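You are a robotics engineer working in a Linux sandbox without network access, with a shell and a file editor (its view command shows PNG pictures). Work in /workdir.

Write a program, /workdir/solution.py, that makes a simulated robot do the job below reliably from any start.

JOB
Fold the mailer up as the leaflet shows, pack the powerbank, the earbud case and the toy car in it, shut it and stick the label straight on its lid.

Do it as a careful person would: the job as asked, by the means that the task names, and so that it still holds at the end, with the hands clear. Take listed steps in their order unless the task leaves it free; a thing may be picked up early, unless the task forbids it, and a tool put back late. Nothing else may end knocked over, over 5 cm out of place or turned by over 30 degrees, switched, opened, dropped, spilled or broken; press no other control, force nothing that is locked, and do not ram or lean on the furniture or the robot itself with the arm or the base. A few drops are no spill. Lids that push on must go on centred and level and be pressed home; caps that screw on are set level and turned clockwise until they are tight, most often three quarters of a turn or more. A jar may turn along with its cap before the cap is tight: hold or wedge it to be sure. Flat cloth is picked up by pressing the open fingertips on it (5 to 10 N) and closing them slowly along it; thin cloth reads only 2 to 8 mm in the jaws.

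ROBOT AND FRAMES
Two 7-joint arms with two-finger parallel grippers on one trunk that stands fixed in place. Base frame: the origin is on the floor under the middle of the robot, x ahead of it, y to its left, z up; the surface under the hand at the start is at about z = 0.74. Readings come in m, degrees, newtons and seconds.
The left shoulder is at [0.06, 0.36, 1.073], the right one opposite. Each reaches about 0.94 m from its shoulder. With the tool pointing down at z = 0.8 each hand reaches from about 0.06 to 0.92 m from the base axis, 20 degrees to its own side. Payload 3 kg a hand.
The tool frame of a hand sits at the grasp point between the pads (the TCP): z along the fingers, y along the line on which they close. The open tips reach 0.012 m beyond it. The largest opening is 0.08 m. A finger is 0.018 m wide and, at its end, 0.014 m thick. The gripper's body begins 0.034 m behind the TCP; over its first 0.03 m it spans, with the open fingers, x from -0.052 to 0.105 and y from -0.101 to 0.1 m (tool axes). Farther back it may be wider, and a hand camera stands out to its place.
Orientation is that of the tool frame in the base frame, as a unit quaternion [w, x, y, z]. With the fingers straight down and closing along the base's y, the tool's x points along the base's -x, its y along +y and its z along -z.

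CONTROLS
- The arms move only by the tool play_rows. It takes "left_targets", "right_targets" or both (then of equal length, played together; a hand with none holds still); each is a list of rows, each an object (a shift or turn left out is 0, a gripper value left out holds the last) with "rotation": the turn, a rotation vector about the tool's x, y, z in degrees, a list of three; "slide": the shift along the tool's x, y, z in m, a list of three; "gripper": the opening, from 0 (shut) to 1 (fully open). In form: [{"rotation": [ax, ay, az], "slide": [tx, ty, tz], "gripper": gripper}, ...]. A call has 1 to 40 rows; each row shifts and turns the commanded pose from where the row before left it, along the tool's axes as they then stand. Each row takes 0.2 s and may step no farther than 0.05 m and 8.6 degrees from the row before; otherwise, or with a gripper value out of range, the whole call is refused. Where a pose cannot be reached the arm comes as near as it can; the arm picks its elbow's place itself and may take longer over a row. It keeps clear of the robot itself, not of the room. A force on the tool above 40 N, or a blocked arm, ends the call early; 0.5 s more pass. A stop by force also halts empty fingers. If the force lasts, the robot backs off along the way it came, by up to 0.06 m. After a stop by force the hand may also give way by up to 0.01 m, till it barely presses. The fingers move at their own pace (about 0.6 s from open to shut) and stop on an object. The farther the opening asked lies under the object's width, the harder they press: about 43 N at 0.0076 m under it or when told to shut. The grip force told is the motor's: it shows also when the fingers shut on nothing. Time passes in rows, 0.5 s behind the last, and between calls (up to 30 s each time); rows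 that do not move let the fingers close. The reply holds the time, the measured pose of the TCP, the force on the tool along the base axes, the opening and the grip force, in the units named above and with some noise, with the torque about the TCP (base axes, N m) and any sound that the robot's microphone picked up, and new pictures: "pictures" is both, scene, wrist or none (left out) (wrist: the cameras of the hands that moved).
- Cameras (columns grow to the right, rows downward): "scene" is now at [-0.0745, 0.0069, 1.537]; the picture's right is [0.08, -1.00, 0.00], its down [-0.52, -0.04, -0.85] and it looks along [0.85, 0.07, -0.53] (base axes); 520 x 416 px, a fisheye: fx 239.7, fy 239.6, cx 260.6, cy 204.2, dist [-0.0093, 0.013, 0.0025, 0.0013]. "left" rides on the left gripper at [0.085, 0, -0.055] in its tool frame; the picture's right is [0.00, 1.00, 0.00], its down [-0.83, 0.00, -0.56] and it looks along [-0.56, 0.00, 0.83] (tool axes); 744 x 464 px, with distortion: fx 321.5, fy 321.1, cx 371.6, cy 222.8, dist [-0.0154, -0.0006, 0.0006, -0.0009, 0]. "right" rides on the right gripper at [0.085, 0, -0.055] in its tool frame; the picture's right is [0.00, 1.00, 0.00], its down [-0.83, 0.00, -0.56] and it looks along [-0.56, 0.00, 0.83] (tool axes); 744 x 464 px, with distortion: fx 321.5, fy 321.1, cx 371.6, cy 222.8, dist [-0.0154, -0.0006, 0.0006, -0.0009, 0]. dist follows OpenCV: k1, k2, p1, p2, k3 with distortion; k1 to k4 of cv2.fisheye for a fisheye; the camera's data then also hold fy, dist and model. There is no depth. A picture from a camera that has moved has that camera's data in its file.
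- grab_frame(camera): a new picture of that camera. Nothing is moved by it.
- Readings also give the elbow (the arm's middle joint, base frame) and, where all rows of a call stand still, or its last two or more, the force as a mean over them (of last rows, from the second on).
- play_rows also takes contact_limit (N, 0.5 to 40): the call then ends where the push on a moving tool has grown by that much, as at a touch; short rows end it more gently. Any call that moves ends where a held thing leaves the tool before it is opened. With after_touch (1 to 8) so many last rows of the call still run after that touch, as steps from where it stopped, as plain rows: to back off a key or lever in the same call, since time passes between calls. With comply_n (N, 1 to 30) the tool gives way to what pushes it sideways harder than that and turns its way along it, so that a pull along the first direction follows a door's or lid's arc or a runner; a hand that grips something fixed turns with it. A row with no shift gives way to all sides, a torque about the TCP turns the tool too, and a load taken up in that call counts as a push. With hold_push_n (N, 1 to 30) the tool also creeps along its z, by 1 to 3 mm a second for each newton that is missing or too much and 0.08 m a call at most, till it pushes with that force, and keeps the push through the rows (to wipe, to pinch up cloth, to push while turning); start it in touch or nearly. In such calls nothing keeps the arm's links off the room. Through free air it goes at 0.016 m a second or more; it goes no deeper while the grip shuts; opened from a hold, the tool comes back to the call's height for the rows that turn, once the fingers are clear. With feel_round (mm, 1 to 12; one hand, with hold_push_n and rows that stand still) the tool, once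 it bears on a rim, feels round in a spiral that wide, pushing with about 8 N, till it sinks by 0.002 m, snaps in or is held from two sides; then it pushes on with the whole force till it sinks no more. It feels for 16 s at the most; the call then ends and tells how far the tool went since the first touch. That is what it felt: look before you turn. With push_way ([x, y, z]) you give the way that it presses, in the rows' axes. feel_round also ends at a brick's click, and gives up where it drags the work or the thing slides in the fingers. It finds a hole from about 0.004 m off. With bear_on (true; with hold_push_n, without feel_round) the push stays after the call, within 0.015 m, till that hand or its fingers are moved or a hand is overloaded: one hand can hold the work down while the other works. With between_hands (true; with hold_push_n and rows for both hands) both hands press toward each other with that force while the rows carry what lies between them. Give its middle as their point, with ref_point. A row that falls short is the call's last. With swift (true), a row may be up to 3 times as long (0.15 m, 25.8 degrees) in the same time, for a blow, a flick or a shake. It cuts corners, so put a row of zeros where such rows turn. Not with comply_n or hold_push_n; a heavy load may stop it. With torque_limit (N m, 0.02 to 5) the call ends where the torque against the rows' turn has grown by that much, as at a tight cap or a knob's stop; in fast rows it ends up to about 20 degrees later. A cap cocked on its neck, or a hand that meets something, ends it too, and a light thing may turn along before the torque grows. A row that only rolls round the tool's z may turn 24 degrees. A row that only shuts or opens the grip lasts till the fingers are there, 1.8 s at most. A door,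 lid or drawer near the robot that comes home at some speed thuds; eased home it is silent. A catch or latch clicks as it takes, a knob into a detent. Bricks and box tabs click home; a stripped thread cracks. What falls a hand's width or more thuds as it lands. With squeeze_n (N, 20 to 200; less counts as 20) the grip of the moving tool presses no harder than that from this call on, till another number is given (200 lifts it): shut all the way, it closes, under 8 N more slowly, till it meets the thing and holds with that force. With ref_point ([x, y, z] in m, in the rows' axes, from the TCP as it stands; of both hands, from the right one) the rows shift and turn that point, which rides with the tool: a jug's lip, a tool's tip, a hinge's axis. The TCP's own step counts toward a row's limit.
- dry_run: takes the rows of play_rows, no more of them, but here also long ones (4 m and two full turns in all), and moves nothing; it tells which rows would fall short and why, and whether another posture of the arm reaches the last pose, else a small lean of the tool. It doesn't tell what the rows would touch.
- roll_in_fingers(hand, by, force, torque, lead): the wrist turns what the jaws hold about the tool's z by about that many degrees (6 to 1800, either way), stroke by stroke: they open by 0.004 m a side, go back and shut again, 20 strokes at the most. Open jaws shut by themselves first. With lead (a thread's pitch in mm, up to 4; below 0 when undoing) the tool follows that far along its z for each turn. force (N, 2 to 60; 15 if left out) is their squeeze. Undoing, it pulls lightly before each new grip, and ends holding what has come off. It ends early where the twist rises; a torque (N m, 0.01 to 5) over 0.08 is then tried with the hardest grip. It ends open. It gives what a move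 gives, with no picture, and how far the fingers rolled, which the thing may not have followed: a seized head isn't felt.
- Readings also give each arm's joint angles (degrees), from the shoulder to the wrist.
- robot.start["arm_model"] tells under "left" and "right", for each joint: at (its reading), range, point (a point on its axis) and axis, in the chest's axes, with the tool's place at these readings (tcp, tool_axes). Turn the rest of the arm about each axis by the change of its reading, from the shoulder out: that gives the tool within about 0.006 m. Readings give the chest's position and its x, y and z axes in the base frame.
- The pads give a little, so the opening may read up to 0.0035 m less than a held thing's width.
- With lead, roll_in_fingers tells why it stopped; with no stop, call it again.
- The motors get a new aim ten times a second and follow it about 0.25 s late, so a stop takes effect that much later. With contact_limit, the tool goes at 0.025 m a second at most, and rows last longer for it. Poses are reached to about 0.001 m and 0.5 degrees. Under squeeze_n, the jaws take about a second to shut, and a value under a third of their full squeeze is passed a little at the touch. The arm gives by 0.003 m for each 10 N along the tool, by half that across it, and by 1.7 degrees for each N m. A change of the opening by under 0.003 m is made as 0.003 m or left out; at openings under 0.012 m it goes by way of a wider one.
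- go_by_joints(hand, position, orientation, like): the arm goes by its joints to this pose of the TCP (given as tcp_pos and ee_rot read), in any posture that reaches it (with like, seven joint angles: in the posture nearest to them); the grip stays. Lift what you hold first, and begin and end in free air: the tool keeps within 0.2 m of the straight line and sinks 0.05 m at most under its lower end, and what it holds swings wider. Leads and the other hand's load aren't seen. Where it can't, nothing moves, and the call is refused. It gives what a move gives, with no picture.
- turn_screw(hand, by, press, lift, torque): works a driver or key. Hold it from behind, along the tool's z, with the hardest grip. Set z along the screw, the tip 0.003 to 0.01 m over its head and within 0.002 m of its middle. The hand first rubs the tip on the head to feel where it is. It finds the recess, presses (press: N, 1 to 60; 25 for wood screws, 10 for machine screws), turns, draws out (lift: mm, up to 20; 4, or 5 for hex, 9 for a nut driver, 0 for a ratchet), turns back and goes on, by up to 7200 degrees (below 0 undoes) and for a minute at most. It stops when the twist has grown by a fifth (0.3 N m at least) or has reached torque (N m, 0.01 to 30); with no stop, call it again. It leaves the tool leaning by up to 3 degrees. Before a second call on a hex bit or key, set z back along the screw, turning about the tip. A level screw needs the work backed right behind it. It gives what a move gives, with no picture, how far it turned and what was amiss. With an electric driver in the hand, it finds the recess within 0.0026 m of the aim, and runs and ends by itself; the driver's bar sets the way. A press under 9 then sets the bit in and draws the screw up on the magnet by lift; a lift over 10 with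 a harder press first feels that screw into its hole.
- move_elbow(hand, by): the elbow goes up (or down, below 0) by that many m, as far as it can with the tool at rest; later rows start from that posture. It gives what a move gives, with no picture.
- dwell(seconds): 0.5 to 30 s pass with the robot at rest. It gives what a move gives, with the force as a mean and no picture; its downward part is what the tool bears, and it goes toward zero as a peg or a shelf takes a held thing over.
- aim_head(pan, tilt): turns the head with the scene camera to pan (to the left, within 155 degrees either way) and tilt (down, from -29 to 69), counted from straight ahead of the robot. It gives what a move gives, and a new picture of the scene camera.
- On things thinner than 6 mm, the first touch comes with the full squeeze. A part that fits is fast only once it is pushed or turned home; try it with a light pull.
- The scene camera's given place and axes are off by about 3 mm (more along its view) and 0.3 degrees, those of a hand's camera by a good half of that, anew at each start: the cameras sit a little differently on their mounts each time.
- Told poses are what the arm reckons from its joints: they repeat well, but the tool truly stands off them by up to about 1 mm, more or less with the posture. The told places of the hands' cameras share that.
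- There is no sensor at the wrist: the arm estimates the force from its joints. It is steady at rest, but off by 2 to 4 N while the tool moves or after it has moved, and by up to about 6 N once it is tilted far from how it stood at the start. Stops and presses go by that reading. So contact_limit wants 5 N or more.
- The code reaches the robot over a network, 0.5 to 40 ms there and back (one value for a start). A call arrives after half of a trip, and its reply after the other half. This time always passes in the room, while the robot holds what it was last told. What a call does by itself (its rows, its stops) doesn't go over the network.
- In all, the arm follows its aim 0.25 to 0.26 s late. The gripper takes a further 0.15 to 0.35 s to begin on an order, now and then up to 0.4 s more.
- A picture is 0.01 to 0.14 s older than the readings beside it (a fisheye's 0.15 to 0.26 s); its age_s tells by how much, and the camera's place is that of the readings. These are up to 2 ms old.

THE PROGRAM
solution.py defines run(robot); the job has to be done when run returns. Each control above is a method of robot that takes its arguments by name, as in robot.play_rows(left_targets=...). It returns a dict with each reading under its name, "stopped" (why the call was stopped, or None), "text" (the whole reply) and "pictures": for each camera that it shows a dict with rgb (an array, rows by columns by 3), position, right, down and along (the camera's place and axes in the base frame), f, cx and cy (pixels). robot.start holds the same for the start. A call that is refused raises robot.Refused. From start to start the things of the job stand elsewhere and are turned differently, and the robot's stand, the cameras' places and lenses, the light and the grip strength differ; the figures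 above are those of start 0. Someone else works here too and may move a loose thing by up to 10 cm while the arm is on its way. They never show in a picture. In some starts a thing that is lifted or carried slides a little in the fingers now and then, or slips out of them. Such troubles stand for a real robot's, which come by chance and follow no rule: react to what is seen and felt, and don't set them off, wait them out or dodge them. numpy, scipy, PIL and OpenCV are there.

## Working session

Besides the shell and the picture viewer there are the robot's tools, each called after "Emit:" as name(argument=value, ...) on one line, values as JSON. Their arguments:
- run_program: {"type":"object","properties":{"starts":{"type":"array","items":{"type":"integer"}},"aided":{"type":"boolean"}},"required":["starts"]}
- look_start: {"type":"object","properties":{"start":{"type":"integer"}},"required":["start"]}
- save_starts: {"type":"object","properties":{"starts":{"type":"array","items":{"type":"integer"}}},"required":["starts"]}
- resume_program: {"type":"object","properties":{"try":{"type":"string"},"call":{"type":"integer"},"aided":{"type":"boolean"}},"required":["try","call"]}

Start 0 reads:
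clock: 0.0
left_tcp_pos: [0.5849, 0.3757, 1.0669]
left_ee_rot: [0.0, 0.0, 1.0, 0.0]
left_ft_force: [0.0, 0.0, 0.0]
left_ft_torque: [0.0, 0.0, 0.0]
left_width: 0.0799
left_grip_force: 0.1
left_joint angles: [-1.5, -3.5, -0.2, 123.4, 0.0, 60.1, -1.7]
left_elbow: [0.1232, 0.3618, 1.393]
right_tcp_pos: [0.5462, -0.0337, 0.9857]
right_ee_rot: [0.0, 0.0, 1.0, 0.0]
right_ft_force: [0.0, 0.0, 0.0]
right_ft_torque: [0.0, 0.0, 0.0]
right_width: 0.0799
right_grip_force: 0.0
right_joint angles: [28.7, 11.8, 5.3, 116.5, -1.4, 51.8, 34.9]
right_elbow: [0.1829, -0.2841, 1.366]
chest position: [-0.0001, 0.0, 1.0728]
chest axes: [[1.0, 0.0, 0.0], [0.0, 1.0, 0.0], [0.0, 0.0, 1.0]]
head pan, tilt: [4.5, 31.7]
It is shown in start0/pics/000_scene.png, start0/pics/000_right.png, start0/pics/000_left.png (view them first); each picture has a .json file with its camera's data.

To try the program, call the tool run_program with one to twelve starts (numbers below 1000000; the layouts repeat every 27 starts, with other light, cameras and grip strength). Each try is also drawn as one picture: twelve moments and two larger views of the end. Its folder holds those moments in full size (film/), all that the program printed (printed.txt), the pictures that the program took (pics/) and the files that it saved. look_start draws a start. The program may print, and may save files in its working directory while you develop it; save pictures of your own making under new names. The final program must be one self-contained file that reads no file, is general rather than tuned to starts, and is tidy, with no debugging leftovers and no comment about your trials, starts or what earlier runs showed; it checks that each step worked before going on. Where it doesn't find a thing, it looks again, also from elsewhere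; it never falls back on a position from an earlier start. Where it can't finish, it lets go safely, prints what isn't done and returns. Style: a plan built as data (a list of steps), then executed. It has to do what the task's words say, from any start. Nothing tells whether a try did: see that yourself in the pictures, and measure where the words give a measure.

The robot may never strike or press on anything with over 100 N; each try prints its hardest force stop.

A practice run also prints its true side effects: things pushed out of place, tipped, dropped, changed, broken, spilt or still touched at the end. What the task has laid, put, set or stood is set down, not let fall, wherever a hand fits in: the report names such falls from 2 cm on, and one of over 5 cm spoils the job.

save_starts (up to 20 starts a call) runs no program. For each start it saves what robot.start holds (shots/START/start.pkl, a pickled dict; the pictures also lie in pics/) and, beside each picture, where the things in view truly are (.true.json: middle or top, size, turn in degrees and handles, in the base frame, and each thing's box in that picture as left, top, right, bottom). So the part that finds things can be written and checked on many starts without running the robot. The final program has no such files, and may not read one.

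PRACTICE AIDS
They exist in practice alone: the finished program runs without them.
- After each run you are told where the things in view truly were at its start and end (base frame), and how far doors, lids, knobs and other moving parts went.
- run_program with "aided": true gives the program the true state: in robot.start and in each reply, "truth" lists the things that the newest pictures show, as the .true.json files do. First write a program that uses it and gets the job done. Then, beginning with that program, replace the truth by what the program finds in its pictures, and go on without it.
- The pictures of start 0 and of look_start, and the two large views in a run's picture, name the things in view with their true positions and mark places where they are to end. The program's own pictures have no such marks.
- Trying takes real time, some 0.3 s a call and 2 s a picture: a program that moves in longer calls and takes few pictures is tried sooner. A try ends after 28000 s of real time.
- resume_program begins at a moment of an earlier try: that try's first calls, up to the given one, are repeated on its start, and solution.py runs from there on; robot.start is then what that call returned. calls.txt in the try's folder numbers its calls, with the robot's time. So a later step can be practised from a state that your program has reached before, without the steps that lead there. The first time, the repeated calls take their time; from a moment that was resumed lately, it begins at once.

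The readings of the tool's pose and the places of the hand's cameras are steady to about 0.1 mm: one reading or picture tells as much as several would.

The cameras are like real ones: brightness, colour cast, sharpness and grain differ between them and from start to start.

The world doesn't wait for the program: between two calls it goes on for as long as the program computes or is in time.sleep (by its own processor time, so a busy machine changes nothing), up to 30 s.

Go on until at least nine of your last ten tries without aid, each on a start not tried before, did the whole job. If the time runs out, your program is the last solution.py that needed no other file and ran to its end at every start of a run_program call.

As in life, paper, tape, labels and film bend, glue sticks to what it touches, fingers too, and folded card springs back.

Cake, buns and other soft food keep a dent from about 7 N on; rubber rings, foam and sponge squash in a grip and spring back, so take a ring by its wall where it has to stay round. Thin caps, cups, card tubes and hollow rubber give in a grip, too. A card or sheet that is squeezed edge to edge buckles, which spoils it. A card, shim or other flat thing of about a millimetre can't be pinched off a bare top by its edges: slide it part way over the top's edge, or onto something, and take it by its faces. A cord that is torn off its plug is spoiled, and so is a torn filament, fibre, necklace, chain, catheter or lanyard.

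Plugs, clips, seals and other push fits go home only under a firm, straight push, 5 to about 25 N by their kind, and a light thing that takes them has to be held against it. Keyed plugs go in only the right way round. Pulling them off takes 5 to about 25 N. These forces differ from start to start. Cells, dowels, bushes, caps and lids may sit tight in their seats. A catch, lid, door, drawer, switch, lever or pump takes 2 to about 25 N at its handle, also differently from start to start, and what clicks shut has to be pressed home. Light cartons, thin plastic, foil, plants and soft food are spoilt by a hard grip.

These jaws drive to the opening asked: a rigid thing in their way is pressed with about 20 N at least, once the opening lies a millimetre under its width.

```bash
cd /workdir; ls -laR . | head -50; cat start0/pics/*.json; nproc; free -g; python3 -V
```

```text
.:
total 16
drwxr-xr-x  4 agent agent 4096 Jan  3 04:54 .
drwxr-xr-x 22 root  root  4096 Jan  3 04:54 ..
drwxr-xr-x  2 agent agent 4096 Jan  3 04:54 pics
drwxr-xr-x  3 agent agent 4096 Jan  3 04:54 start0

./pics:
total 8
drwxr-xr-x 2 agent agent 4096 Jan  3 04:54 .
drwxr-xr-x 4 agent agent 4096 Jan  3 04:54 ..

./start0:
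total 12
drwxr-xr-x 3 agent agent 4096 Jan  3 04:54 .
drwxr-xr-x 4 agent agent 4096 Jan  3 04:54 ..
drwxr-xr-x 2 agent agent 4096 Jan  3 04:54 pics

./start0/pics:
total 1216
drwxr-xr-x 2 agent agent   4096 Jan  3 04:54 .
drwxr-xr-x 3 agent agent   4096 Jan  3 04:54 ..
-rw-r--r-- 1 agent agent    275 Jan  1  1970 000_left.json
-rw-r--r-- 1 agent agent 414602 Jan  1  1970 000_left.png
-rw-r--r-- 1 agent agent    276 Jan  1  1970 000_right.json
-rw-r--r-- 1 agent agent 487630 Jan  1  1970 000_right.png
-rw-r--r-- 1 agent agent    271 Jan  1  1970 000_scene.json
-rw-r--r-- 1 agent agent 311539 Jan  1  1970 000_scene.png
{"position": [0.4999, 0.3763, 1.1225], "right": [0.0002, 1.0, -0.0011], "down": [0.8264, 0.0005, 0.5632], "along": [0.5632, -0.001, -0.8264], "f": 321.5, "cx": 371.6, "cy": 222.8, "fy": 321.1, "dist": [-0.0154, -0.0006, 0.0006, -0.0009, 0], "model": "radial", "age_s": 0.029}{"position": [0.4604, -0.0324, 1.041], "right": [0.0012, 1.0, -0.0015], "down": [0.8265, -0.0001, 0.5629], "along": [0.5629, -0.002, -0.8265], "f": 321.5, "cx": 371.6, "cy": 222.8, "fy": 321.1, "dist": [-0.0154, -0.0006, 0.0006, -0.0009, 0], "model": "radial", "age_s": 0.054}{"position": [-0.0745, 0.0069, 1.537], "right": [0.0777, -0.997, 0.0], "down": [-0.5236, -0.0408, -0.851], "along": [0.8484, 0.0661, -0.5252], "f": 239.7, "cx": 260.6, "cy": 204.2, "fy": 239.6, "dist": [-0.0093, 0.013, 0.0025, 0.0013], "model": "fisheye", "age_s": 0.205}2
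               total        used        free      shared  buff/cache   available
Mem:               3           0           3           0           0           3
Swap:              0           0           0
Python 3.13.15
```

View /workdir/start0/pics/000_scene.png

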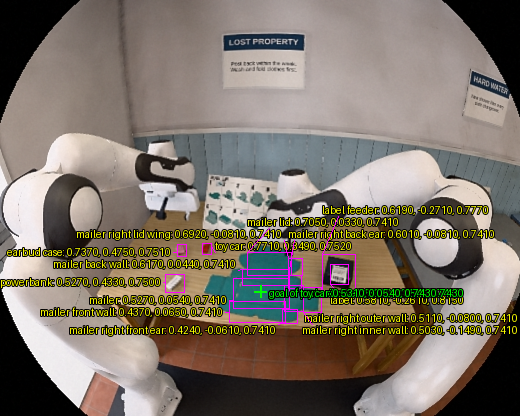

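View /workdir/start0/pics/000_right.png

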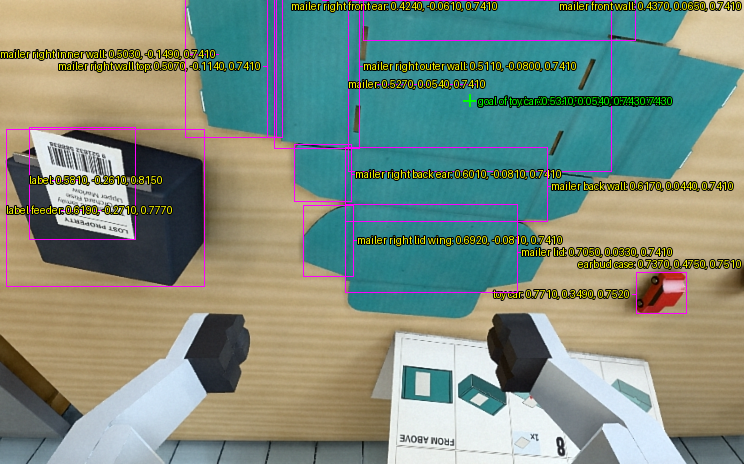

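View /workdir/start0/pics/000_left.png

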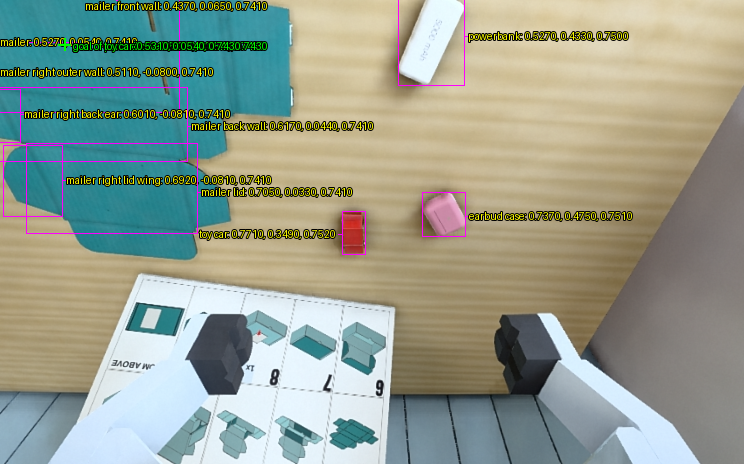

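Emit:
save_starts(starts=[0,1,2,3,4,5,6,7,8,9,10,11,12,13])

```text
shots/0: start.pkl, pics/000_scene.true.json, pics/000_right.true.json, pics/000_left.true.json
shots/1: start.pkl, pics/000_scene.true.json, pics/000_right.true.json, pics/000_left.true.json
shots/2: start.pkl, pics/000_scene.true.json, pics/000_right.true.json, pics/000_left.true.json
shots/3: start.pkl, pics/000_scene.true.json, pics/000_right.true.json, pics/000_left.true.json
shots/4: start.pkl, pics/000_scene.true.json, pics/000_right.true.json, pics/000_left.true.json
shots/5: start.pkl, pics/000_scene.true.json, pics/000_right.true.json, pics/000_left.true.json
shots/6: start.pkl, pics/000_scene.true.json, pics/000_right.true.json, pics/000_left.true.json
shots/7: start.pkl, pics/000_scene.true.json, pics/000_right.true.json, pics/000_left.true.json
shots/8: start.pkl, pics/000_scene.true.json, pics/000_right.true.json, pics/000_left.true.json
shots/9: start.pkl, pics/000_scene.true.json, pics/000_right.true.json, pics/000_left.true.json
shots/10: start.pkl, pics/000_scene.true.json, pics/000_right.true.json, pics/000_left.true.json
shots/11: start.pkl, pics/000_scene.true.json, pics/000_right.true.json, pics/000_left.true.json
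shots/12: start.pkl, pics/000_scene.true.json, pics/000_right.true.json, pics/000_left.true.json
shots/13: start.pkl, pics/000_scene.true.json, pics/000_right.true.json, pics/000_left.true.json
```

```bash
cd /workdir; ls -R shots | head -40; cat shots/0/pics/*scene*.true.json; pip list 2>/dev/null
```

```text
shots:
0
1
10
11
12
13
2
3
4
5
6
7
8
9

shots/0:
pics
start.pkl

shots/0/pics:
000_left.json
000_left.png
000_left.true.json
000_right.json
000_right.png
000_right.true.json
000_scene.json
000_scene.png
000_scene.true.json

shots/1:
pics
start.pkl

shots/1/pics:
000_left.json
000_left.png
000_left.true.json
000_right.json
{"time_s": 0.0, "things": [{"name": "mailer", "centre": [0.527, 0.054, 0.741], "size": [0.206, 0.118, 0.003], "yaw": -97.0, "tilt": 0, "foot_top_z": [0.74, 0.743], "box": [233, 278, 289, 308]}, {"name": "powerbank", "centre": [0.527, 0.433, 0.75], "size": [0.078, 0.036, 0.021], "yaw": -22.0, "tilt": 0, "foot_top_z": [0.74, 0.761], "box": [165, 274, 184, 292]}, {"name": "mailer inside", "top": [0.531, 0.054, 0.743], "size": [0.162, 0.091], "yaw": -97.0}, {"name": "earbud case", "centre": [0.737, 0.475, 0.751], "size": [0.058, 0.044, 0.023], "yaw": -149.0, "tilt": 0, "foot_top_z": [0.74, 0.763], "box": [177, 244, 186, 256]}, {"name": "toy car", "centre": [0.771, 0.349, 0.752], "size": [0.07, 0.03, 0.024], "yaw": 1.0, "tilt": 0, "foot_top_z": [0.74, 0.763], "box": [202, 243, 211, 254]}, {"name": "label", "centre": [0.581, -0.261, 0.815], "size": [0.062, 0.086, 0.0], "yaw": -106.0, "tilt": 0, "foot_top_z": [0.814, 0.816], "box": [330, 264, 348, 284]}, {"name": "mailer right outer wall", "centre": [0.511, -0.08, 0.741], "moves": "turns", "axis": [-0.99, 0.12, 0.0], "pivot": [0.515, -0.048, 0.741], "now": -0.0, "shut_open": [90.0, 0.0], "box": [284, 285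, 303, 311]}, {"name": "mailer right back ear", "centre": [0.601, -0.081, 0.741], "handles": [[0.594, -0.102, 0.741]], "moves": "turns", "axis": [-0.99, 0.12, 0.0], "pivot": [0.606, -0.056, 0.741], "now": 0.0, "shut_open": [90.0, 0.0], "box": [288, 275, 301, 288]}, {"name": "mailer right wall top", "centre": [0.507, -0.114, 0.741], "moves": "turns", "axis": [-0.99, 0.12, 0.0], "pivot": [0.508, -0.111, 0.741], "now": 0.0, "shut_open": [90.0, 0.0]}, {"name": "mailer back wall", "centre": [0.617, 0.044, 0.741], "moves": "turns", "axis": [-0.12, -0.99, 0.0], "pivot": [0.585, 0.047, 0.741], "now": -0.0, "shut_open": [90.0, 0.0], "box": [242, 269, 289, 285]}, {"name": "mailer right inner wall", "centre": [0.503, -0.149, 0.741], "handles": [[0.5, -0.172, 0.741]], "moves": "turns", "axis": [-0.99, 0.12, 0.0], "pivot": [0.507, -0.118, 0.741], "now": 0.0, "shut_open": [90.0, 0.0], "box": [303, 287, 321, 312]}, {"name": "mailer right front ear", "centre": [0.424, -0.061, 0.741], "handles": [[0.425, -0.082, 0.741]], "moves": "turns", "axis": [-0.99, 0.12, 0.0], "pivot": [0.425, -0.034, 0.741], "now": -0.0, "shut_open": [90.0, 0.0], "box": [282, 309, 297, 323]}, {"name": "mailer front wall", "centre": [0.437, 0.065, 0.741], "moves": "turns", "axis": [0.12, 0.99, 0.0], "pivot": [0.468, 0.061, 0.741], "now": 0.0, "shut_open": [90.0, 0.0], "box": [229, 301, 285, 322]}, {"name": "mailer right lid wing", "centre": [0.692, -0.081, 0.741], "handles": [[0.702, -0.105, 0.741]], "moves": "turns", "axis": [-0.99, 0.12, 0.0], "pivot": [0.693, -0.058, 0.741], "now": 0.0, "shut_open": [90.0, 0.0], "box": [288, 258, 302, 275]}, {"name": "mailer lid", "centre": [0.705, 0.033, 0.741], "moves": "turns", "axis": [-0.12, -0.99, 0.0], "pivot": [0.648, 0.04, 0.741], "now": -0.0, "shut_open": [90.0, 0.0],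 "box": [247, 252, 291, 275]}, {"name": "label feeder", "centre": [0.619, -0.271, 0.777], "size": [0.12, 0.118, 0.075], "yaw": -106.0, "tilt": 0, "foot_top_z": [0.74, 0.815], "box": [322, 254, 355, 292]}]}
```

```bash
cd /workdir; python3 -c "
import pickle,json
s=pickle.load(open('shots/0/start.pkl','rb'))
for k,v in s.items():
    if k!='pictures': print(k,':',v)
for k,v in s['pictures'].items(): print(k,{a:(b if a!='rgb' else b.shape) for a,b in v.items()})
for c in ['left','right']:
    for t in json.load(open(f'shots/0/pics/000_{c}.true.json'))['things']: print(c,t)
import numpy, scipy, cv2, PIL; print(numpy.__version__, scipy.__version__, cv2.__version__)
"; python3 -c "import mujoco" ; python3 -c "import matplotlib"; which gcc g++
```

```text
stopped : None
text : clock: 0.0
left_tcp_pos: [0.5849, 0.3757, 1.0669]
left_ee_rot: [0.0, 0.0, 1.0, 0.0]
left_ft_force: [0.0, 0.0, 0.0]
left_ft_torque: [0.0, 0.0, 0.0]
left_width: 0.0799
left_grip_force: 0.1
left_joint angles: [-1.5, -3.5, -0.2, 123.4, 0.0, 60.1, -1.7]
left_elbow: [0.1232, 0.3618, 1.393]
right_tcp_pos: [0.5462, -0.0337, 0.9857]
right_ee_rot: [0.0, 0.0, 1.0, 0.0]
right_ft_force: [0.0, 0.0, 0.0]
right_ft_torque: [0.0, 0.0, 0.0]
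right_width: 0.0799
right_grip_force: 0.0
right_joint angles: [28.7, 11.8, 5.3, 116.5, -1.4, 51.8, 34.9]
right_elbow: [0.1829, -0.2841, 1.366]
chest position: [-0.0001, 0.0, 1.0728]
chest axes: [[1.0, 0.0, 0.0], [0.0, 1.0, 0.0], [0.0, 0.0, 1.0]]
head pan, tilt: [4.5, 31.7]
clock : 0.0
left_tcp_pos : [0.5849, 0.3757, 1.0669]
left_ee_rot : [0.0, 0.0, 1.0, 0.0]
left_ft_force : [0.0, 0.0, 0.0]
left_ft_torque : [0.0, 0.0, 0.0]
left_width : 0.0799
left_grip_force : 0.1
left_joint angles : [-1.5, -3.5, -0.2, 123.4, 0.0, 60.1, -1.7]
left_elbow : [0.1232, 0.3618, 1.393]
right_tcp_pos : [0.5462, -0.0337, 0.9857]
right_ee_rot : [0.0, 0.0, 1.0, 0.0]
right_ft_force : [0.0, 0.0, 0.0]
right_ft_torque : [0.0, 0.0, 0.0]
right_width : 0.0799
right_grip_force : 0.0
right_joint angles : [28.7, 11.8, 5.3, 116.5, -1.4, 51.8, 34.9]
right_elbow : [0.1829, -0.2841, 1.366]
chest position : [-0.0001, 0.0, 1.0728]
chest axes : [[1.0, 0.0, 0.0], [0.0, 1.0, 0.0], [0.0, 0.0, 1.0]]
head pan, tilt : [4.5, 31.7]
arm_model : {'left': {'at': [-1.53, -3.53, -0.17, 123.39, -0.02, 60.14, -1.67], 'range': [[-164.0, 164.0], [-99.0, 99.0], [-164.0, 164.0], [6.0, 174.0], [-164.0, 164.0], [-33.0, 179.0], [-209.0, 119.0]], 'point': [[0.06, 0.36, 0.0], [0.06, 0.36, 0.0], [0.0406, 0.3595, 0.3154], [0.1229, 0.3619, 0.3205], [0.4968, 0.3731, 0.2008], [0.4968, 0.3731, 0.2008], [0.5848, 0.3757, 0.0938]], 'axis': [[0.0, 0.0, -1.0], [-0.0268, 0.9996, 0.0], [0.0615, 0.0016, -0.9981], [-0.0298, 0.9996, -0.0002], [-0.8669, -0.0257, 0.4979], [-0.0296, 0.9996, 0.0001], [0.0001, -0.0001, 1.0]], 'slides': [False, False, False, False, False, False, False], 'tcp': [0.5848, 0.3757, -0.0062], 'tool_axes': [[-1.0, -0.0005, 0.0001], [-0.0005, 1.0, 0.0001], [-0.0001, 0.0001, -1.0]]}, 'right': {'at': [28.74, 11.76, 5.34, 116.54, -1.39, 51.79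, 34.88], 'range': [[-164.0, 164.0], [-99.0, 99.0], [-164.0, 164.0], [6.0, 174.0], [-164.0, 164.0], [-33.0, 179.0], [-209.0, 119.0]], 'point': [[0.06, -0.36, 0.0], [0.06, -0.36, 0.0], [0.1165, -0.329, 0.3094], [0.1833, -0.2836, 0.2926], [0.4739, -0.0839, 0.1197], [0.4739, -0.0839, 0.1197], [0.5461, -0.0337, 0.0127]], 'axis': [[0.0, 0.0, 1.0], [-0.4808, 0.8768, 0.0], [0.1787, 0.098, 0.979], [-0.5587, 0.8292, 0.019], [0.6447, 0.4486, -0.619], [-0.5712, 0.8208, -0.0001], [-0.0004, -0.0004, -1.0]], 'slides': [False, False, False, False, False, False, False], 'tcp': [0.5461, -0.0337, -0.0873], 'tool_axes': [[-1.0, 0.0008, 0.0004], [0.0008, 1.0, -0.0004], [-0.0004, -0.0004, -1.0]]}}
scene {'position': array([-0.0745,  0.0069,  1.537 ]), 'right': array([ 0.0777, -0.997 ,  0.    ]), 'down': array([-0.5236, -0.0408, -0.851 ]), 'along': array([ 0.8484,  0.0661, -0.5252]), 'f': 239.7, 'cx': 260.6, 'cy': 204.2, 'fy': 239.6, 'dist': array([-0.0093,  0.013 ,  0.0025,  0.0013]), 'model': 'fisheye', 'age_s': 0.205, 'rgb': (416, 520, 3)}
right {'position': array([ 0.4604, -0.0324,  1.041 ]), 'right': array([ 0.0012,  1.    , -0.0015]), 'down': array([ 8.265e-01, -1.000e-04,  5.629e-01]), 'along': array([ 0.5629, -0.002 , -0.8265]), 'f': 321.5, 'cx': 371.6, 'cy': 222.8, 'fy': 321.1, 'dist': array([-0.0154, -0.0006,  0.0006, -0.0009,  0.    ]), 'model': 'radial', 'age_s': 0.054, 'rgb': (464, 744, 3)}
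left {'position': array([0.4999, 0.3763, 1.1225]), 'right': array([ 2.0e-04,  1.0e+00, -1.1e-03]), 'down': array([8.264e-01, 5.000e-04, 5.632e-01]), 'along': array([ 0.5632, -0.001 , -0.8264]), 'f': 321.5, 'cx': 371.6, 'cy': 222.8, 'fy': 321.1, 'dist': array([-0.0154, -0.0006,  0.0006, -0.0009,  0.    ]), 'model': 'radial', 'age_s': 0.029, 'rgb': (464, 744, 3)}
left {'name': 'mailer', 'centre': [0.527, 0.054, 0.741], 'size': [0.206, 0.118, 0.003], 'yaw': -97.0, 'tilt': 0, 'foot_top_z': [0.74, 0.743], 'box': [-26, -26, 179, 112]}
left {'name': 'powerbank', 'centre': [0.527, 0.433, 0.75], 'size': [0.078, 0.036, 0.021], 'yaw': -22.0, 'tilt': 0, 'foot_top_z': [0.74, 0.761], 'box': [398, -10, 464, 85]}
left {'name': 'mailer inside', 'top': [0.531, 0.054, 0.743], 'size': [0.162, 0.091], 'yaw': -97.0}
left {'name': 'earbud case', 'centre': [0.737, 0.475, 0.751], 'size': [0.058, 0.044, 0.023], 'yaw': -149.0, 'tilt': 0, 'foot_top_z': [0.74, 0.763], 'box': [422, 192, 465, 236]}
left {'name': 'toy car', 'centre': [0.771, 0.349, 0.752], 'size': [0.07, 0.03, 0.024], 'yaw': 1.0, 'tilt': 0, 'foot_top_z': [0.74, 0.763], 'box': [342, 211, 365, 254]}
left {'name': 'label', 'centre': [0.581, -0.261, 0.815], 'size': [0.062, 0.086, 0.0], 'yaw': -106.0, 'tilt': 0, 'foot_top_z': [0.814, 0.816]}
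left {'name': 'mailer right outer wall', 'centre': [0.511, -0.08, 0.741], 'moves': 'turns', 'axis': [-0.99, 0.12, 0.0], 'pivot': [0.515, -0.048, 0.741], 'now': -0.0, 'shut_open': [90.0, 0.0], 'box': [-25, 58, -8, 91]}
left {'name': 'mailer right back ear', 'centre': [0.601, -0.081, 0.741], 'handles': [[0.594, -0.102, 0.741]], 'moves': 'turns', 'axis': [-0.99, 0.12, 0.0], 'pivot': [0.606, -0.056, 0.741], 'now': 0.0, 'shut_open': [90.0, 0.0], 'box': [-26, 89, 20, 142]}
left {'name': 'mailer right wall top', 'centre': [0.507, -0.114, 0.741], 'moves': 'turns', 'axis': [-0.99, 0.12, 0.0], 'pivot': [0.508, -0.111, 0.741], 'now': 0.0, 'shut_open': [90.0, 0.0]}
left {'name': 'mailer back wall', 'centre': [0.617, 0.044, 0.741], 'moves': 'turns', 'axis': [-0.12, -0.99, 0.0], 'pivot': [0.585, 0.047, 0.741], 'now': -0.0, 'shut_open': [90.0, 0.0], 'box': [-7, 87, 187, 161]}
left {'name': 'mailer right inner wall', 'centre': [0.503, -0.149, 0.741], 'handles': [[0.5, -0.172, 0.741]], 'moves': 'turns', 'axis': [-0.99, 0.12, 0.0], 'pivot': [0.507, -0.118, 0.741], 'now': 0.0, 'shut_open': [90.0, 0.0]}
left {'name': 'mailer right front ear', 'centre': [0.424, -0.061, 0.741], 'handles': [[0.425, -0.082, 0.741]], 'moves': 'turns', 'axis': [-0.99, 0.12, 0.0], 'pivot': [0.425, -0.034, 0.741], 'now': -0.0, 'shut_open': [90.0, 0.0]}
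left {'name': 'mailer front wall', 'centre': [0.437, 0.065, 0.741], 'moves': 'turns', 'axis': [0.12, 0.99, 0.0], 'pivot': [0.468, 0.061, 0.741], 'now': 0.0, 'shut_open': [90.0, 0.0], 'box': [85, -25, 149, -15]}
left {'name': 'mailer right lid wing', 'centre': [0.692, -0.081, 0.741], 'handles': [[0.702, -0.105, 0.741]], 'moves': 'turns', 'axis': [-0.99, 0.12, 0.0], 'pivot': [0.693, -0.058, 0.741], 'now': 0.0, 'shut_open': [90.0, 0.0], 'box': [3, 145, 62, 216]}
left {'name': 'mailer lid', 'centre': [0.705, 0.033, 0.741], 'moves': 'turns', 'axis': [-0.12, -0.99, 0.0], 'pivot': [0.648, 0.04, 0.741], 'now': -0.0, 'shut_open': [90.0, 0.0], 'box': [26, 143, 197, 233]}
left {'name': 'label feeder', 'centre': [0.619, -0.271, 0.777], 'size': [0.12, 0.118, 0.075], 'yaw': -106.0, 'tilt': 0, 'foot_top_z': [0.74, 0.815]}
right {'name': 'mailer', 'centre': [0.527, 0.054, 0.741], 'size': [0.206, 0.118, 0.003], 'yaw': -97.0, 'tilt': 0, 'foot_top_z': [0.74, 0.743], 'box': [348, 0, 611, 171]}
right {'name': 'powerbank', 'centre': [0.527, 0.433, 0.75], 'size': [0.078, 0.036, 0.021], 'yaw': -22.0, 'tilt': 0, 'foot_top_z': [0.74, 0.761]}
right {'name': 'mailer inside', 'top': [0.531, 0.054, 0.743], 'size': [0.162, 0.091], 'yaw': -97.0}
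right {'name': 'earbud case', 'centre': [0.737, 0.475, 0.751], 'size': [0.058, 0.044, 0.023], 'yaw': -149.0, 'tilt': 0, 'foot_top_z': [0.74, 0.763], 'box': [744, 256, 767, 297]}
right {'name': 'toy car', 'centre': [0.771, 0.349, 0.752], 'size': [0.07, 0.03, 0.024], 'yaw': 1.0, 'tilt': 0, 'foot_top_z': [0.74, 0.763], 'box': [636, 272, 686, 313]}
right {'name': 'label', 'centre': [0.581, -0.261, 0.815], 'size': [0.062, 0.086, 0.0], 'yaw': -106.0, 'tilt': 0, 'foot_top_z': [0.814, 0.816], 'box': [29, 127, 135, 239]}
right {'name': 'mailer right outer wall', 'centre': [0.511, -0.08, 0.741], 'moves': 'turns', 'axis': [-0.99, 0.12, 0.0], 'pivot': [0.515, -0.048, 0.741], 'now': -0.0, 'shut_open': [90.0, 0.0], 'box': [274, -13, 359, 148]}
right {'name': 'mailer right back ear', 'centre': [0.601, -0.081, 0.741], 'handles': [[0.594, -0.102, 0.741]], 'moves': 'turns', 'axis': [-0.99, 0.12, 0.0], 'pivot': [0.606, -0.056, 0.741], 'now': 0.0, 'shut_open': [90.0, 0.0], 'box': [294, 144, 351, 201]}
right {'name': 'mailer right wall top', 'centre': [0.507, -0.114, 0.741], 'moves': 'turns', 'axis': [-0.99, 0.12, 0.0], 'pivot': [0.508, -0.111, 0.741], 'now': 0.0, 'shut_open': [90.0, 0.0], 'box': [267, -6, 282, 137]}
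right {'name': 'mailer back wall', 'centre': [0.617, 0.044, 0.741], 'moves': 'turns', 'axis': [-0.12, -0.99, 0.0], 'pivot': [0.585, 0.047, 0.741], 'now': -0.0, 'shut_open': [90.0, 0.0], 'box': [345, 147, 547, 221]}
right {'name': 'mailer right inner wall', 'centre': [0.503, -0.149, 0.741], 'handles': [[0.5, -0.172, 0.741]], 'moves': 'turns', 'axis': [-0.99, 0.12, 0.0], 'pivot': [0.507, -0.118, 0.741], 'now': 0.0, 'shut_open': [90.0, 0.0], 'box': [185, -13, 276, 137]}
right {'name': 'mailer right front ear', 'centre': [0.424, -0.061, 0.741], 'handles': [[0.425, -0.082, 0.741]], 'moves': 'turns', 'axis': [-0.99, 0.12, 0.0], 'pivot': [0.425, -0.034, 0.741], 'now': -0.0, 'shut_open': [90.0, 0.0], 'box': [291, -27, 366, -3]}
right {'name': 'mailer front wall', 'centre': [0.437, 0.065, 0.741], 'moves': 'turns', 'axis': [0.12, 0.99, 0.0], 'pivot': [0.468, 0.061, 0.741], 'now': 0.0, 'shut_open': [90.0, 0.0], 'box': [363, -27, 635, 40]}
right {'name': 'mailer right lid wing', 'centre': [0.692, -0.081, 0.741], 'handles': [[0.702, -0.105, 0.741]], 'moves': 'turns', 'axis': [-0.99, 0.12, 0.0], 'pivot': [0.693, -0.058, 0.741], 'now': 0.0, 'shut_open': [90.0, 0.0], 'box': [303, 205, 353, 276]}
right {'name': 'mailer lid', 'centre': [0.705, 0.033, 0.741], 'moves': 'turns', 'axis': [-0.12, -0.99, 0.0], 'pivot': [0.648, 0.04, 0.741], 'now': -0.0, 'shut_open': [90.0, 0.0], 'box': [345, 204, 517, 292]}
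right {'name': 'label feeder', 'centre': [0.619, -0.271, 0.777], 'size': [0.12, 0.118, 0.075], 'yaw': -106.0, 'tilt': 0, 'foot_top_z': [0.74, 0.815], 'box': [6, 129, 204, 286]}
2.3.5 1.16.1 4.12.0Traceback (most recent call last):
  File "<string>", line 1, in <module>
    import matplotlib
ModuleNotFoundError: No module named 'matplotlib'
which: no gcc in (/usr/local/sbin:/usr/local/bin:/usr/sbin:/usr/bin:/sbin:/bin)
which: no g++ in (/usr/local/sbin:/usr/local/bin:/usr/sbin:/usr/bin:/sbin:/bin)
```

Emit:
save_starts(starts=[14,15,16,17,18,19,20,21,22,23,24,25,26])

```text
shots/14: start.pkl, pics/000_scene.true.json, pics/000_right.true.json, pics/000_left.true.json
shots/15: start.pkl, pics/000_scene.true.json, pics/000_right.true.json, pics/000_left.true.json
shots/16: start.pkl, pics/000_scene.true.json, pics/000_right.true.json, pics/000_left.true.json
shots/17: start.pkl, pics/000_scene.true.json, pics/000_right.true.json, pics/000_left.true.json
shots/18: start.pkl, pics/000_scene.true.json, pics/000_right.true.json, pics/000_left.true.json
shots/19: start.pkl, pics/000_scene.true.json, pics/000_right.true.json, pics/000_left.true.json
shots/20: start.pkl, pics/000_scene.true.json, pics/000_right.true.json, pics/000_left.true.json
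shots/21: start.pkl, pics/000_scene.true.json, pics/000_right.true.json, pics/000_left.true.json
shots/22: start.pkl, pics/000_scene.true.json, pics/000_right.true.json, pics/000_left.true.json
shots/23: start.pkl, pics/000_scene.true.json, pics/000_right.true.json, pics/000_left.true.json
shots/24: start.pkl, pics/000_scene.true.json, pics/000_right.true.json, pics/000_left.true.json
shots/25: start.pkl, pics/000_scene.true.json, pics/000_right.true.json, pics/000_left.true.json
shots/26: start.pkl, pics/000_scene.true.json, pics/000_right.true.json, pics/000_left.true.json
```

```bash
cd /workdir; mkdir -p v; python3 -c "
import cv2,numpy as np
ims=[cv2.resize(cv2.imread(f'shots/{i}/pics/000_scene.png')[150:350,110:410],None,fx=1.5,fy=1.5,interpolation=cv2.INTER_CUBIC) for i in range(27)]
for i,im in enumerate(ims): cv2.putText(im,str(i),(5,20),0,0.7,(0,0,255),2)
cv2.imwrite('v/all0.png',np.vstack([np.hstack(ims[r*4:r*4+4]) for r in range(4)]))
"
```

```text
(no output)
```

View /workdir/v/all0.png

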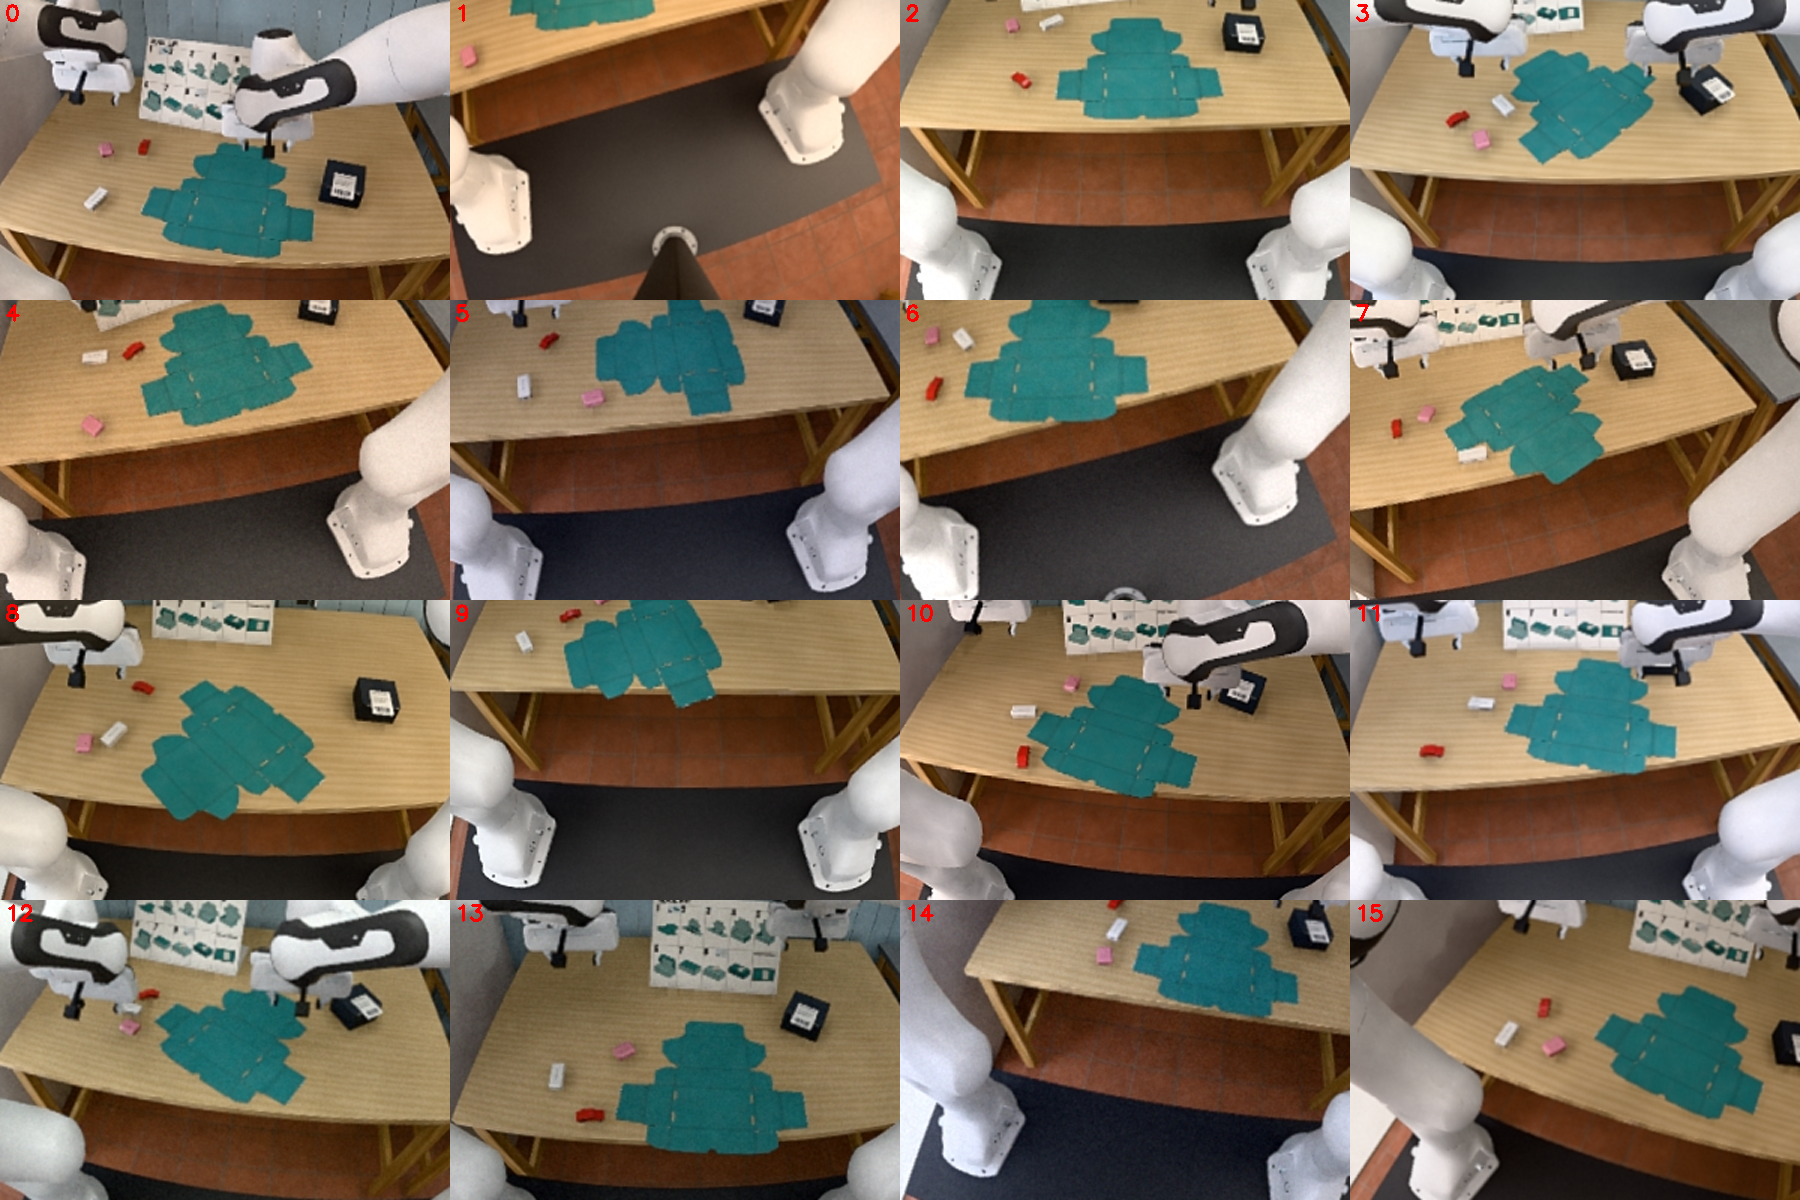

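```bash
cd /workdir; mkdir -p dev; cat > dev/base.py <<'EOF'
import numpy as np
import cv2
import pickle
from scipy.spatial.transform import Rotation as Rot

def unit(v):
    v = np.asarray(v, float)
    return v / np.linalg.norm(v)

def quat_to_mat(q):
    return Rot.from_quat([q[1], q[2], q[3], q[0]]).as_matrix()

def mat_to_quat(R):
    x, y, z, w = Rot.from_matrix(R).as_quat()
    return [float(w), float(x), float(y), float(z)]

def rot(axis, deg):
    return Rot.from_rotvec(unit(axis) * np.radians(deg)).as_matrix()

X, Y, Z = np.eye(3)
DOWN = np.diag([-1.0, 1.0, -1.0])

class Bot:
    def __init__(s, robot):
        s.r = robot
        s.last = robot.start
        s.cmd = {h: s.pose(h) for h in ('left', 'right')}
        s.n = 0
    def pose(s, h):
        return np.array(s.last[h + '_tcp_pos'], float), quat_to_mat(s.last[h + '_ee_rot'])
    def rows(s, start, poses, grip=None):
        out = []
        p, R = start
        for q, S in poses:
            row = {'slide': (R.T @ (q - p)).tolist(), 'rotation': Rot.from_matrix(R.T @ S).as_rotvec(degrees=True).tolist()}
            if grip is not None: row['gripper'] = grip
            out.append(row)
            p, R = q, S
        return out
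    def line(s, a, b, step=0.04, turn=8):
        rv = Rot.from_matrix(a[1].T @ b[1]).as_rotvec()
        n = max(1, int(np.ceil(max(np.linalg.norm(b[0] - a[0]) / step, np.degrees(np.linalg.norm(rv)) / turn))))
        return [(a[0] + (b[0] - a[0]) * k / n, a[1] @ Rot.from_rotvec(rv * k / n).as_matrix()) for k in range(1, n + 1)]
    def move(s, h, p, R=None, grip=None, step=0.04, turn=8, **kw):
        a = s.cmd[h]
        b = (np.array(p, float), a[1] if R is None else R)
        rows = s.rows(a, s.line(a, b, step, turn), grip)
        for i in range(0, len(rows), 40):
            s.last = s.r.play_rows(**{h + '_targets': rows[i:i + 40]}, **kw)
            if s.last['stopped']:
                print('STOP', s.last['stopped'])
                s.cmd[h] = s.pose(h)
                return s.last
        s.cmd[h] = b
        return s.last
    def snap(s, cam, name):
        r = s.r.grab_frame(camera=cam)
        pickle.dump(r, open(name + '.pkl', 'wb'))
        return r
EOF
cat > dev/e1.py <<'EOF'
def run(robot):
    b = Bot(robot)
    r = b.move('right', [0.45, -0.3, 1.05])
    print(r['text'])
    r = b.move('left', [0.78, 0.2, 0.97], rot(Y, -25) @ DOWN)
    print(r['text'])
    r = b.snap('left', 'leaf1'); print(r.keys()); print(r['text'])
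    for t in r['truth']: print(t)
    b.move('left', [0.78, 0.05, 0.97])
    b.snap('left', 'leaf2')
    b.move('left', [0.50, 0.05, 1.02], rot(Y, 34) @ DOWN)
    r = b.snap('left', 'top1')
    for t in r['truth']: print(t)
    b.move('left', [0.70, 0.05, 1.02], rot(Y, 34) @ DOWN)
    r = b.snap('left', 'top2')
    for t in r['truth']: print(t)
    b.move('right', [0.55, -0.26, 0.88], DOWN)
    b.snap('right', 'feeder')
EOF
cat dev/base.py dev/e1.py > solution.py
```

```text
(no output)
```

Emit:
run_program(starts=[0], aided=true)

```text
start 0: the program ran to its end; ended at 11 s after 11 calls; force stops 0; side effects: none; picture: runs/003_start0/film.png
truly, at the start (base frame, m): mailer middle [0.527, 0.054, 0.741], turned -97.0 degrees; powerbank middle [0.527, 0.433, 0.75], turned -22.0 degrees; mailer inside top [0.531, 0.054, 0.743], turned -97.0 degrees; earbud case middle [0.737, 0.475, 0.751], turned -149.0 degrees; toy car middle [0.771, 0.349, 0.752], turned 1.0 degrees; label middle [0.581, -0.261, 0.815], turned -106.0 degrees; mailer right outer wall middle [0.511, -0.08, 0.741], turned to -0.0 degrees (shut 90.0, open 0.0); mailer right back ear middle [0.601, -0.081, 0.741], turned to 0.0 degrees (shut 90.0, open 0.0); mailer right wall top middle [0.507, -0.114, 0.741], turned to 0.0 degrees (shut 90.0, open 0.0); mailer back wall middle [0.617, 0.044, 0.741], turned to -0.0 degrees (shut 90.0, open 0.0); mailer right inner wall middle [0.503, -0.149, 0.741], turned to 0.0 degrees (shut 90.0, open 0.0); mailer right front ear middle [0.424, -0.061, 0.741], turned to -0.0 degrees (shut 90.0, open 0.0); mailer front wall middle [0.437, 0.065, 0.741], turned to 0.0 degrees (shut 90.0, open 0.0); mailer right lid wing middle [0.692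, -0.081, 0.741], turned to 0.0 degrees (shut 90.0, open 0.0); mailer lid middle [0.705, 0.033, 0.741], turned to -0.0 degrees (shut 90.0, open 0.0); label feeder middle [0.619, -0.271, 0.777], turned -106.0 degrees
truly, at the end (base frame, m): mailer middle [0.527, 0.054, 0.741], turned -97.0 degrees; powerbank middle [0.527, 0.433, 0.75], turned -22.0 degrees; mailer inside top [0.531, 0.054, 0.743], turned -97.0 degrees; earbud case middle [0.737, 0.475, 0.751], turned -149.0 degrees; toy car middle [0.771, 0.349, 0.752], turned 1.0 degrees; label middle [0.581, -0.261, 0.815], turned -106.0 degrees; label feeder middle [0.619, -0.271, 0.777], turned -106.0 degrees; mailer right inner wall middle [0.503, -0.149, 0.741], turned to 0.0 degrees (shut 90.0, open 0.0); mailer right wall top middle [0.507, -0.114, 0.741], turned to 0.0 degrees (shut 90.0, open 0.0); mailer right outer wall middle [0.511, -0.08, 0.741], turned to -0.0 degrees (shut 90.0, open 0.0); mailer right back ear middle [0.601, -0.081, 0.741], turned to 0.0 degrees (shut 90.0, open 0.0); mailer right lid wing middle [0.692, -0.081, 0.741], turned to 0.0 degrees (shut 90.0, open 0.0); mailer right front ear middle [0.424, -0.061, 0.741], turned to -0.0 degrees (shut 90.0, open 0.0); mailer back wall middle [0.617, 0.044, 0.741], turned to -0.0 degrees (shut 90.0, open 0.0); mailer lid middle [0.705, 0.033, 0.741], turned to -0.0 degrees (shut 90.0, open 0.0); mailer left lid wing middle [0.719, 0.148, 0.741], turned to 0.0 degrees (shut 90.0, open 0.0)
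truly, parts that move: mailer right outer wall turns from 90 (shut) to 0 (open) degrees: -0 at the start, -0 to -0 on the way, -0 at the end; mailer right back ear turns from 90 (shut) to 0 (open) degrees: 0 at the start, 0 to 0 on the way, 0 at the end; mailer right wall top turns from 90 (shut) to 0 (open) degrees: 0 at the start, 0 to 0 on the way, 0 at the end; mailer back wall turns from 90 (shut) to 0 (open) degrees: -0 at the start, -0 to -0 on the way, -0 at the end; mailer right inner wall turns from 90 (shut) to 0 (open) degrees: 0 at the start, 0 to 0 on the way, 0 at the end; mailer right front ear turns from 90 (shut) to 0 (open) degrees: -0 at the start, -0 to -0 on the way, -0 at the end; mailer front wall turns from 90 (shut) to 0 (open) degrees: 0 at the start, 0 to 0 on the way, 0 at the end; mailer right lid wing turns from 90 (shut) to 0 (open) degrees: 0 at the start, 0 to 0 on the way, 0 at the end
, 'foot_top_z': [0.74, 0.761]}
{'name': 'mailer inside', 'top': [0.531, 0.054, 0.743], 'size': [0.162, 0.091], 'yaw': -97.0}
{'name': 'earbud case', 'centre': [0.737, 0.475, 0.751], 'size': [0.058, 0.044, 0.023], 'yaw': -149.0, 'tilt': 0, 'foot_top_z': [0.74, 0.763]}
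{'name': 'toy car', 'centre': [0.771, 0.349, 0.752], 'size': [0.07, 0.03, 0.024], 'yaw': 1.0, 'tilt': 0, 'foot_top_z': [0.74, 0.763]}
{'name': 'label', 'centre': [0.581, -0.261, 0.815], 'size': [0.062, 0.086, 0.0], 'yaw': -106.0, 'tilt': 0, 'foot_top_z': [0.814, 0.816]}
{'name': 'mailer back wall', 'centre': [0.617, 0.044, 0.741], 'moves': 'turns', 'axis': [-0.12, -0.99, 0.0], 'pivot': [0.585, 0.047, 0.741], 'now': -0.0, 'shut_open': [90.0, 0.0]}
{'name': 'mailer lid', 'centre': [0.705, 0.033, 0.741], 'moves': 'turns', 'axis': [-0.12, -0.99, 0.0], 'pivot': [0.648, 0.04, 0.741], 'now': -0.0, 'shut_open': [90.0, 0.0]}
{'name': 'mailer left lid wing', 'centre': [0.719, 0.148, 0.741], 'handles': [[0.734, 0.169, 0.741]], 'moves': 'turns', 'axis': [0.99, -0.12, 0.0], 'pivot': [0.714, 0.125, 0.741], 'now': 0.0, 'shut_open': [90.0, 0.0]}
{'name': 'mailer left back ear', 'centre': [0.63, 0.169, 0.741], 'handles': [[0.629, 0.19, 0.741]], 'moves': 'turns', 'axis': [0.99, -0.12, 0.0], 'pivot': [0.629, 0.143, 0.741], 'now': 0.0, 'shut_open': [90.0, 0.0]}
{'name': 'mailer tuck flap', 'centre': [0.79, 0.023, 0.741], 'handles': [[0.81, 0.021, 0.741]], 'moves': 'turns', 'axis': [-0.12, -0.99, 0.0], 'pivot': [0.762, 0.027, 0.741], 'now': -0.0, 'shut_open': [90.0, 0.0]}
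{'name': 'mailer right lid wing', 'centre': [0.692, -0.081, 0.741], 'handles': [[0.702, -0.105, 0.741]], 'moves': 'turns', 'axis': [-0.99, 0.12, 0.0], 'pivot': [0.693, -0.058, 0.741], 'now': 0.0, 'shut_open': [90.0, 0.0]}
{'name': 'mailer right back ear', 'centre': [0.601, -0.081, 0.741], 'handles': [[0.594, -0.102, 0.741]], 'moves': 'turns', 'axis': [-0.99, 0.12, 0.0], 'pivot': [0.606, -0.056, 0.741], 'now': 0.0, 'shut_open': [90.0, 0.0]}
{'name': 'label feeder', 'centre': [0.619, -0.271, 0.777], 'size': [0.12, 0.118, 0.075], 'yaw': -106.0, 'tilt': 0, 'foot_top_z': [0.74, 0.815]}
{'name': 'mailer left outer wall', 'centre': [0.543, 0.188, 0.741], 'moves': 'turns', 'axis': [0.99, -0.12, 0.0], 'pivot': [0.539, 0.157, 0.741], 'now': -0.0, 'shut_open': [90.0, 0.0]}
{'name': 'mailer right outer wall', 'centre': [0.511, -0.08, 0.741], 'moves': 'turns', 'axis': [-0.99, 0.12, 0.0], 'pivot': [0.515, -0.048, 0.741], 'now': -0.0, 'shut_open': [90.0, 0.0]}
```

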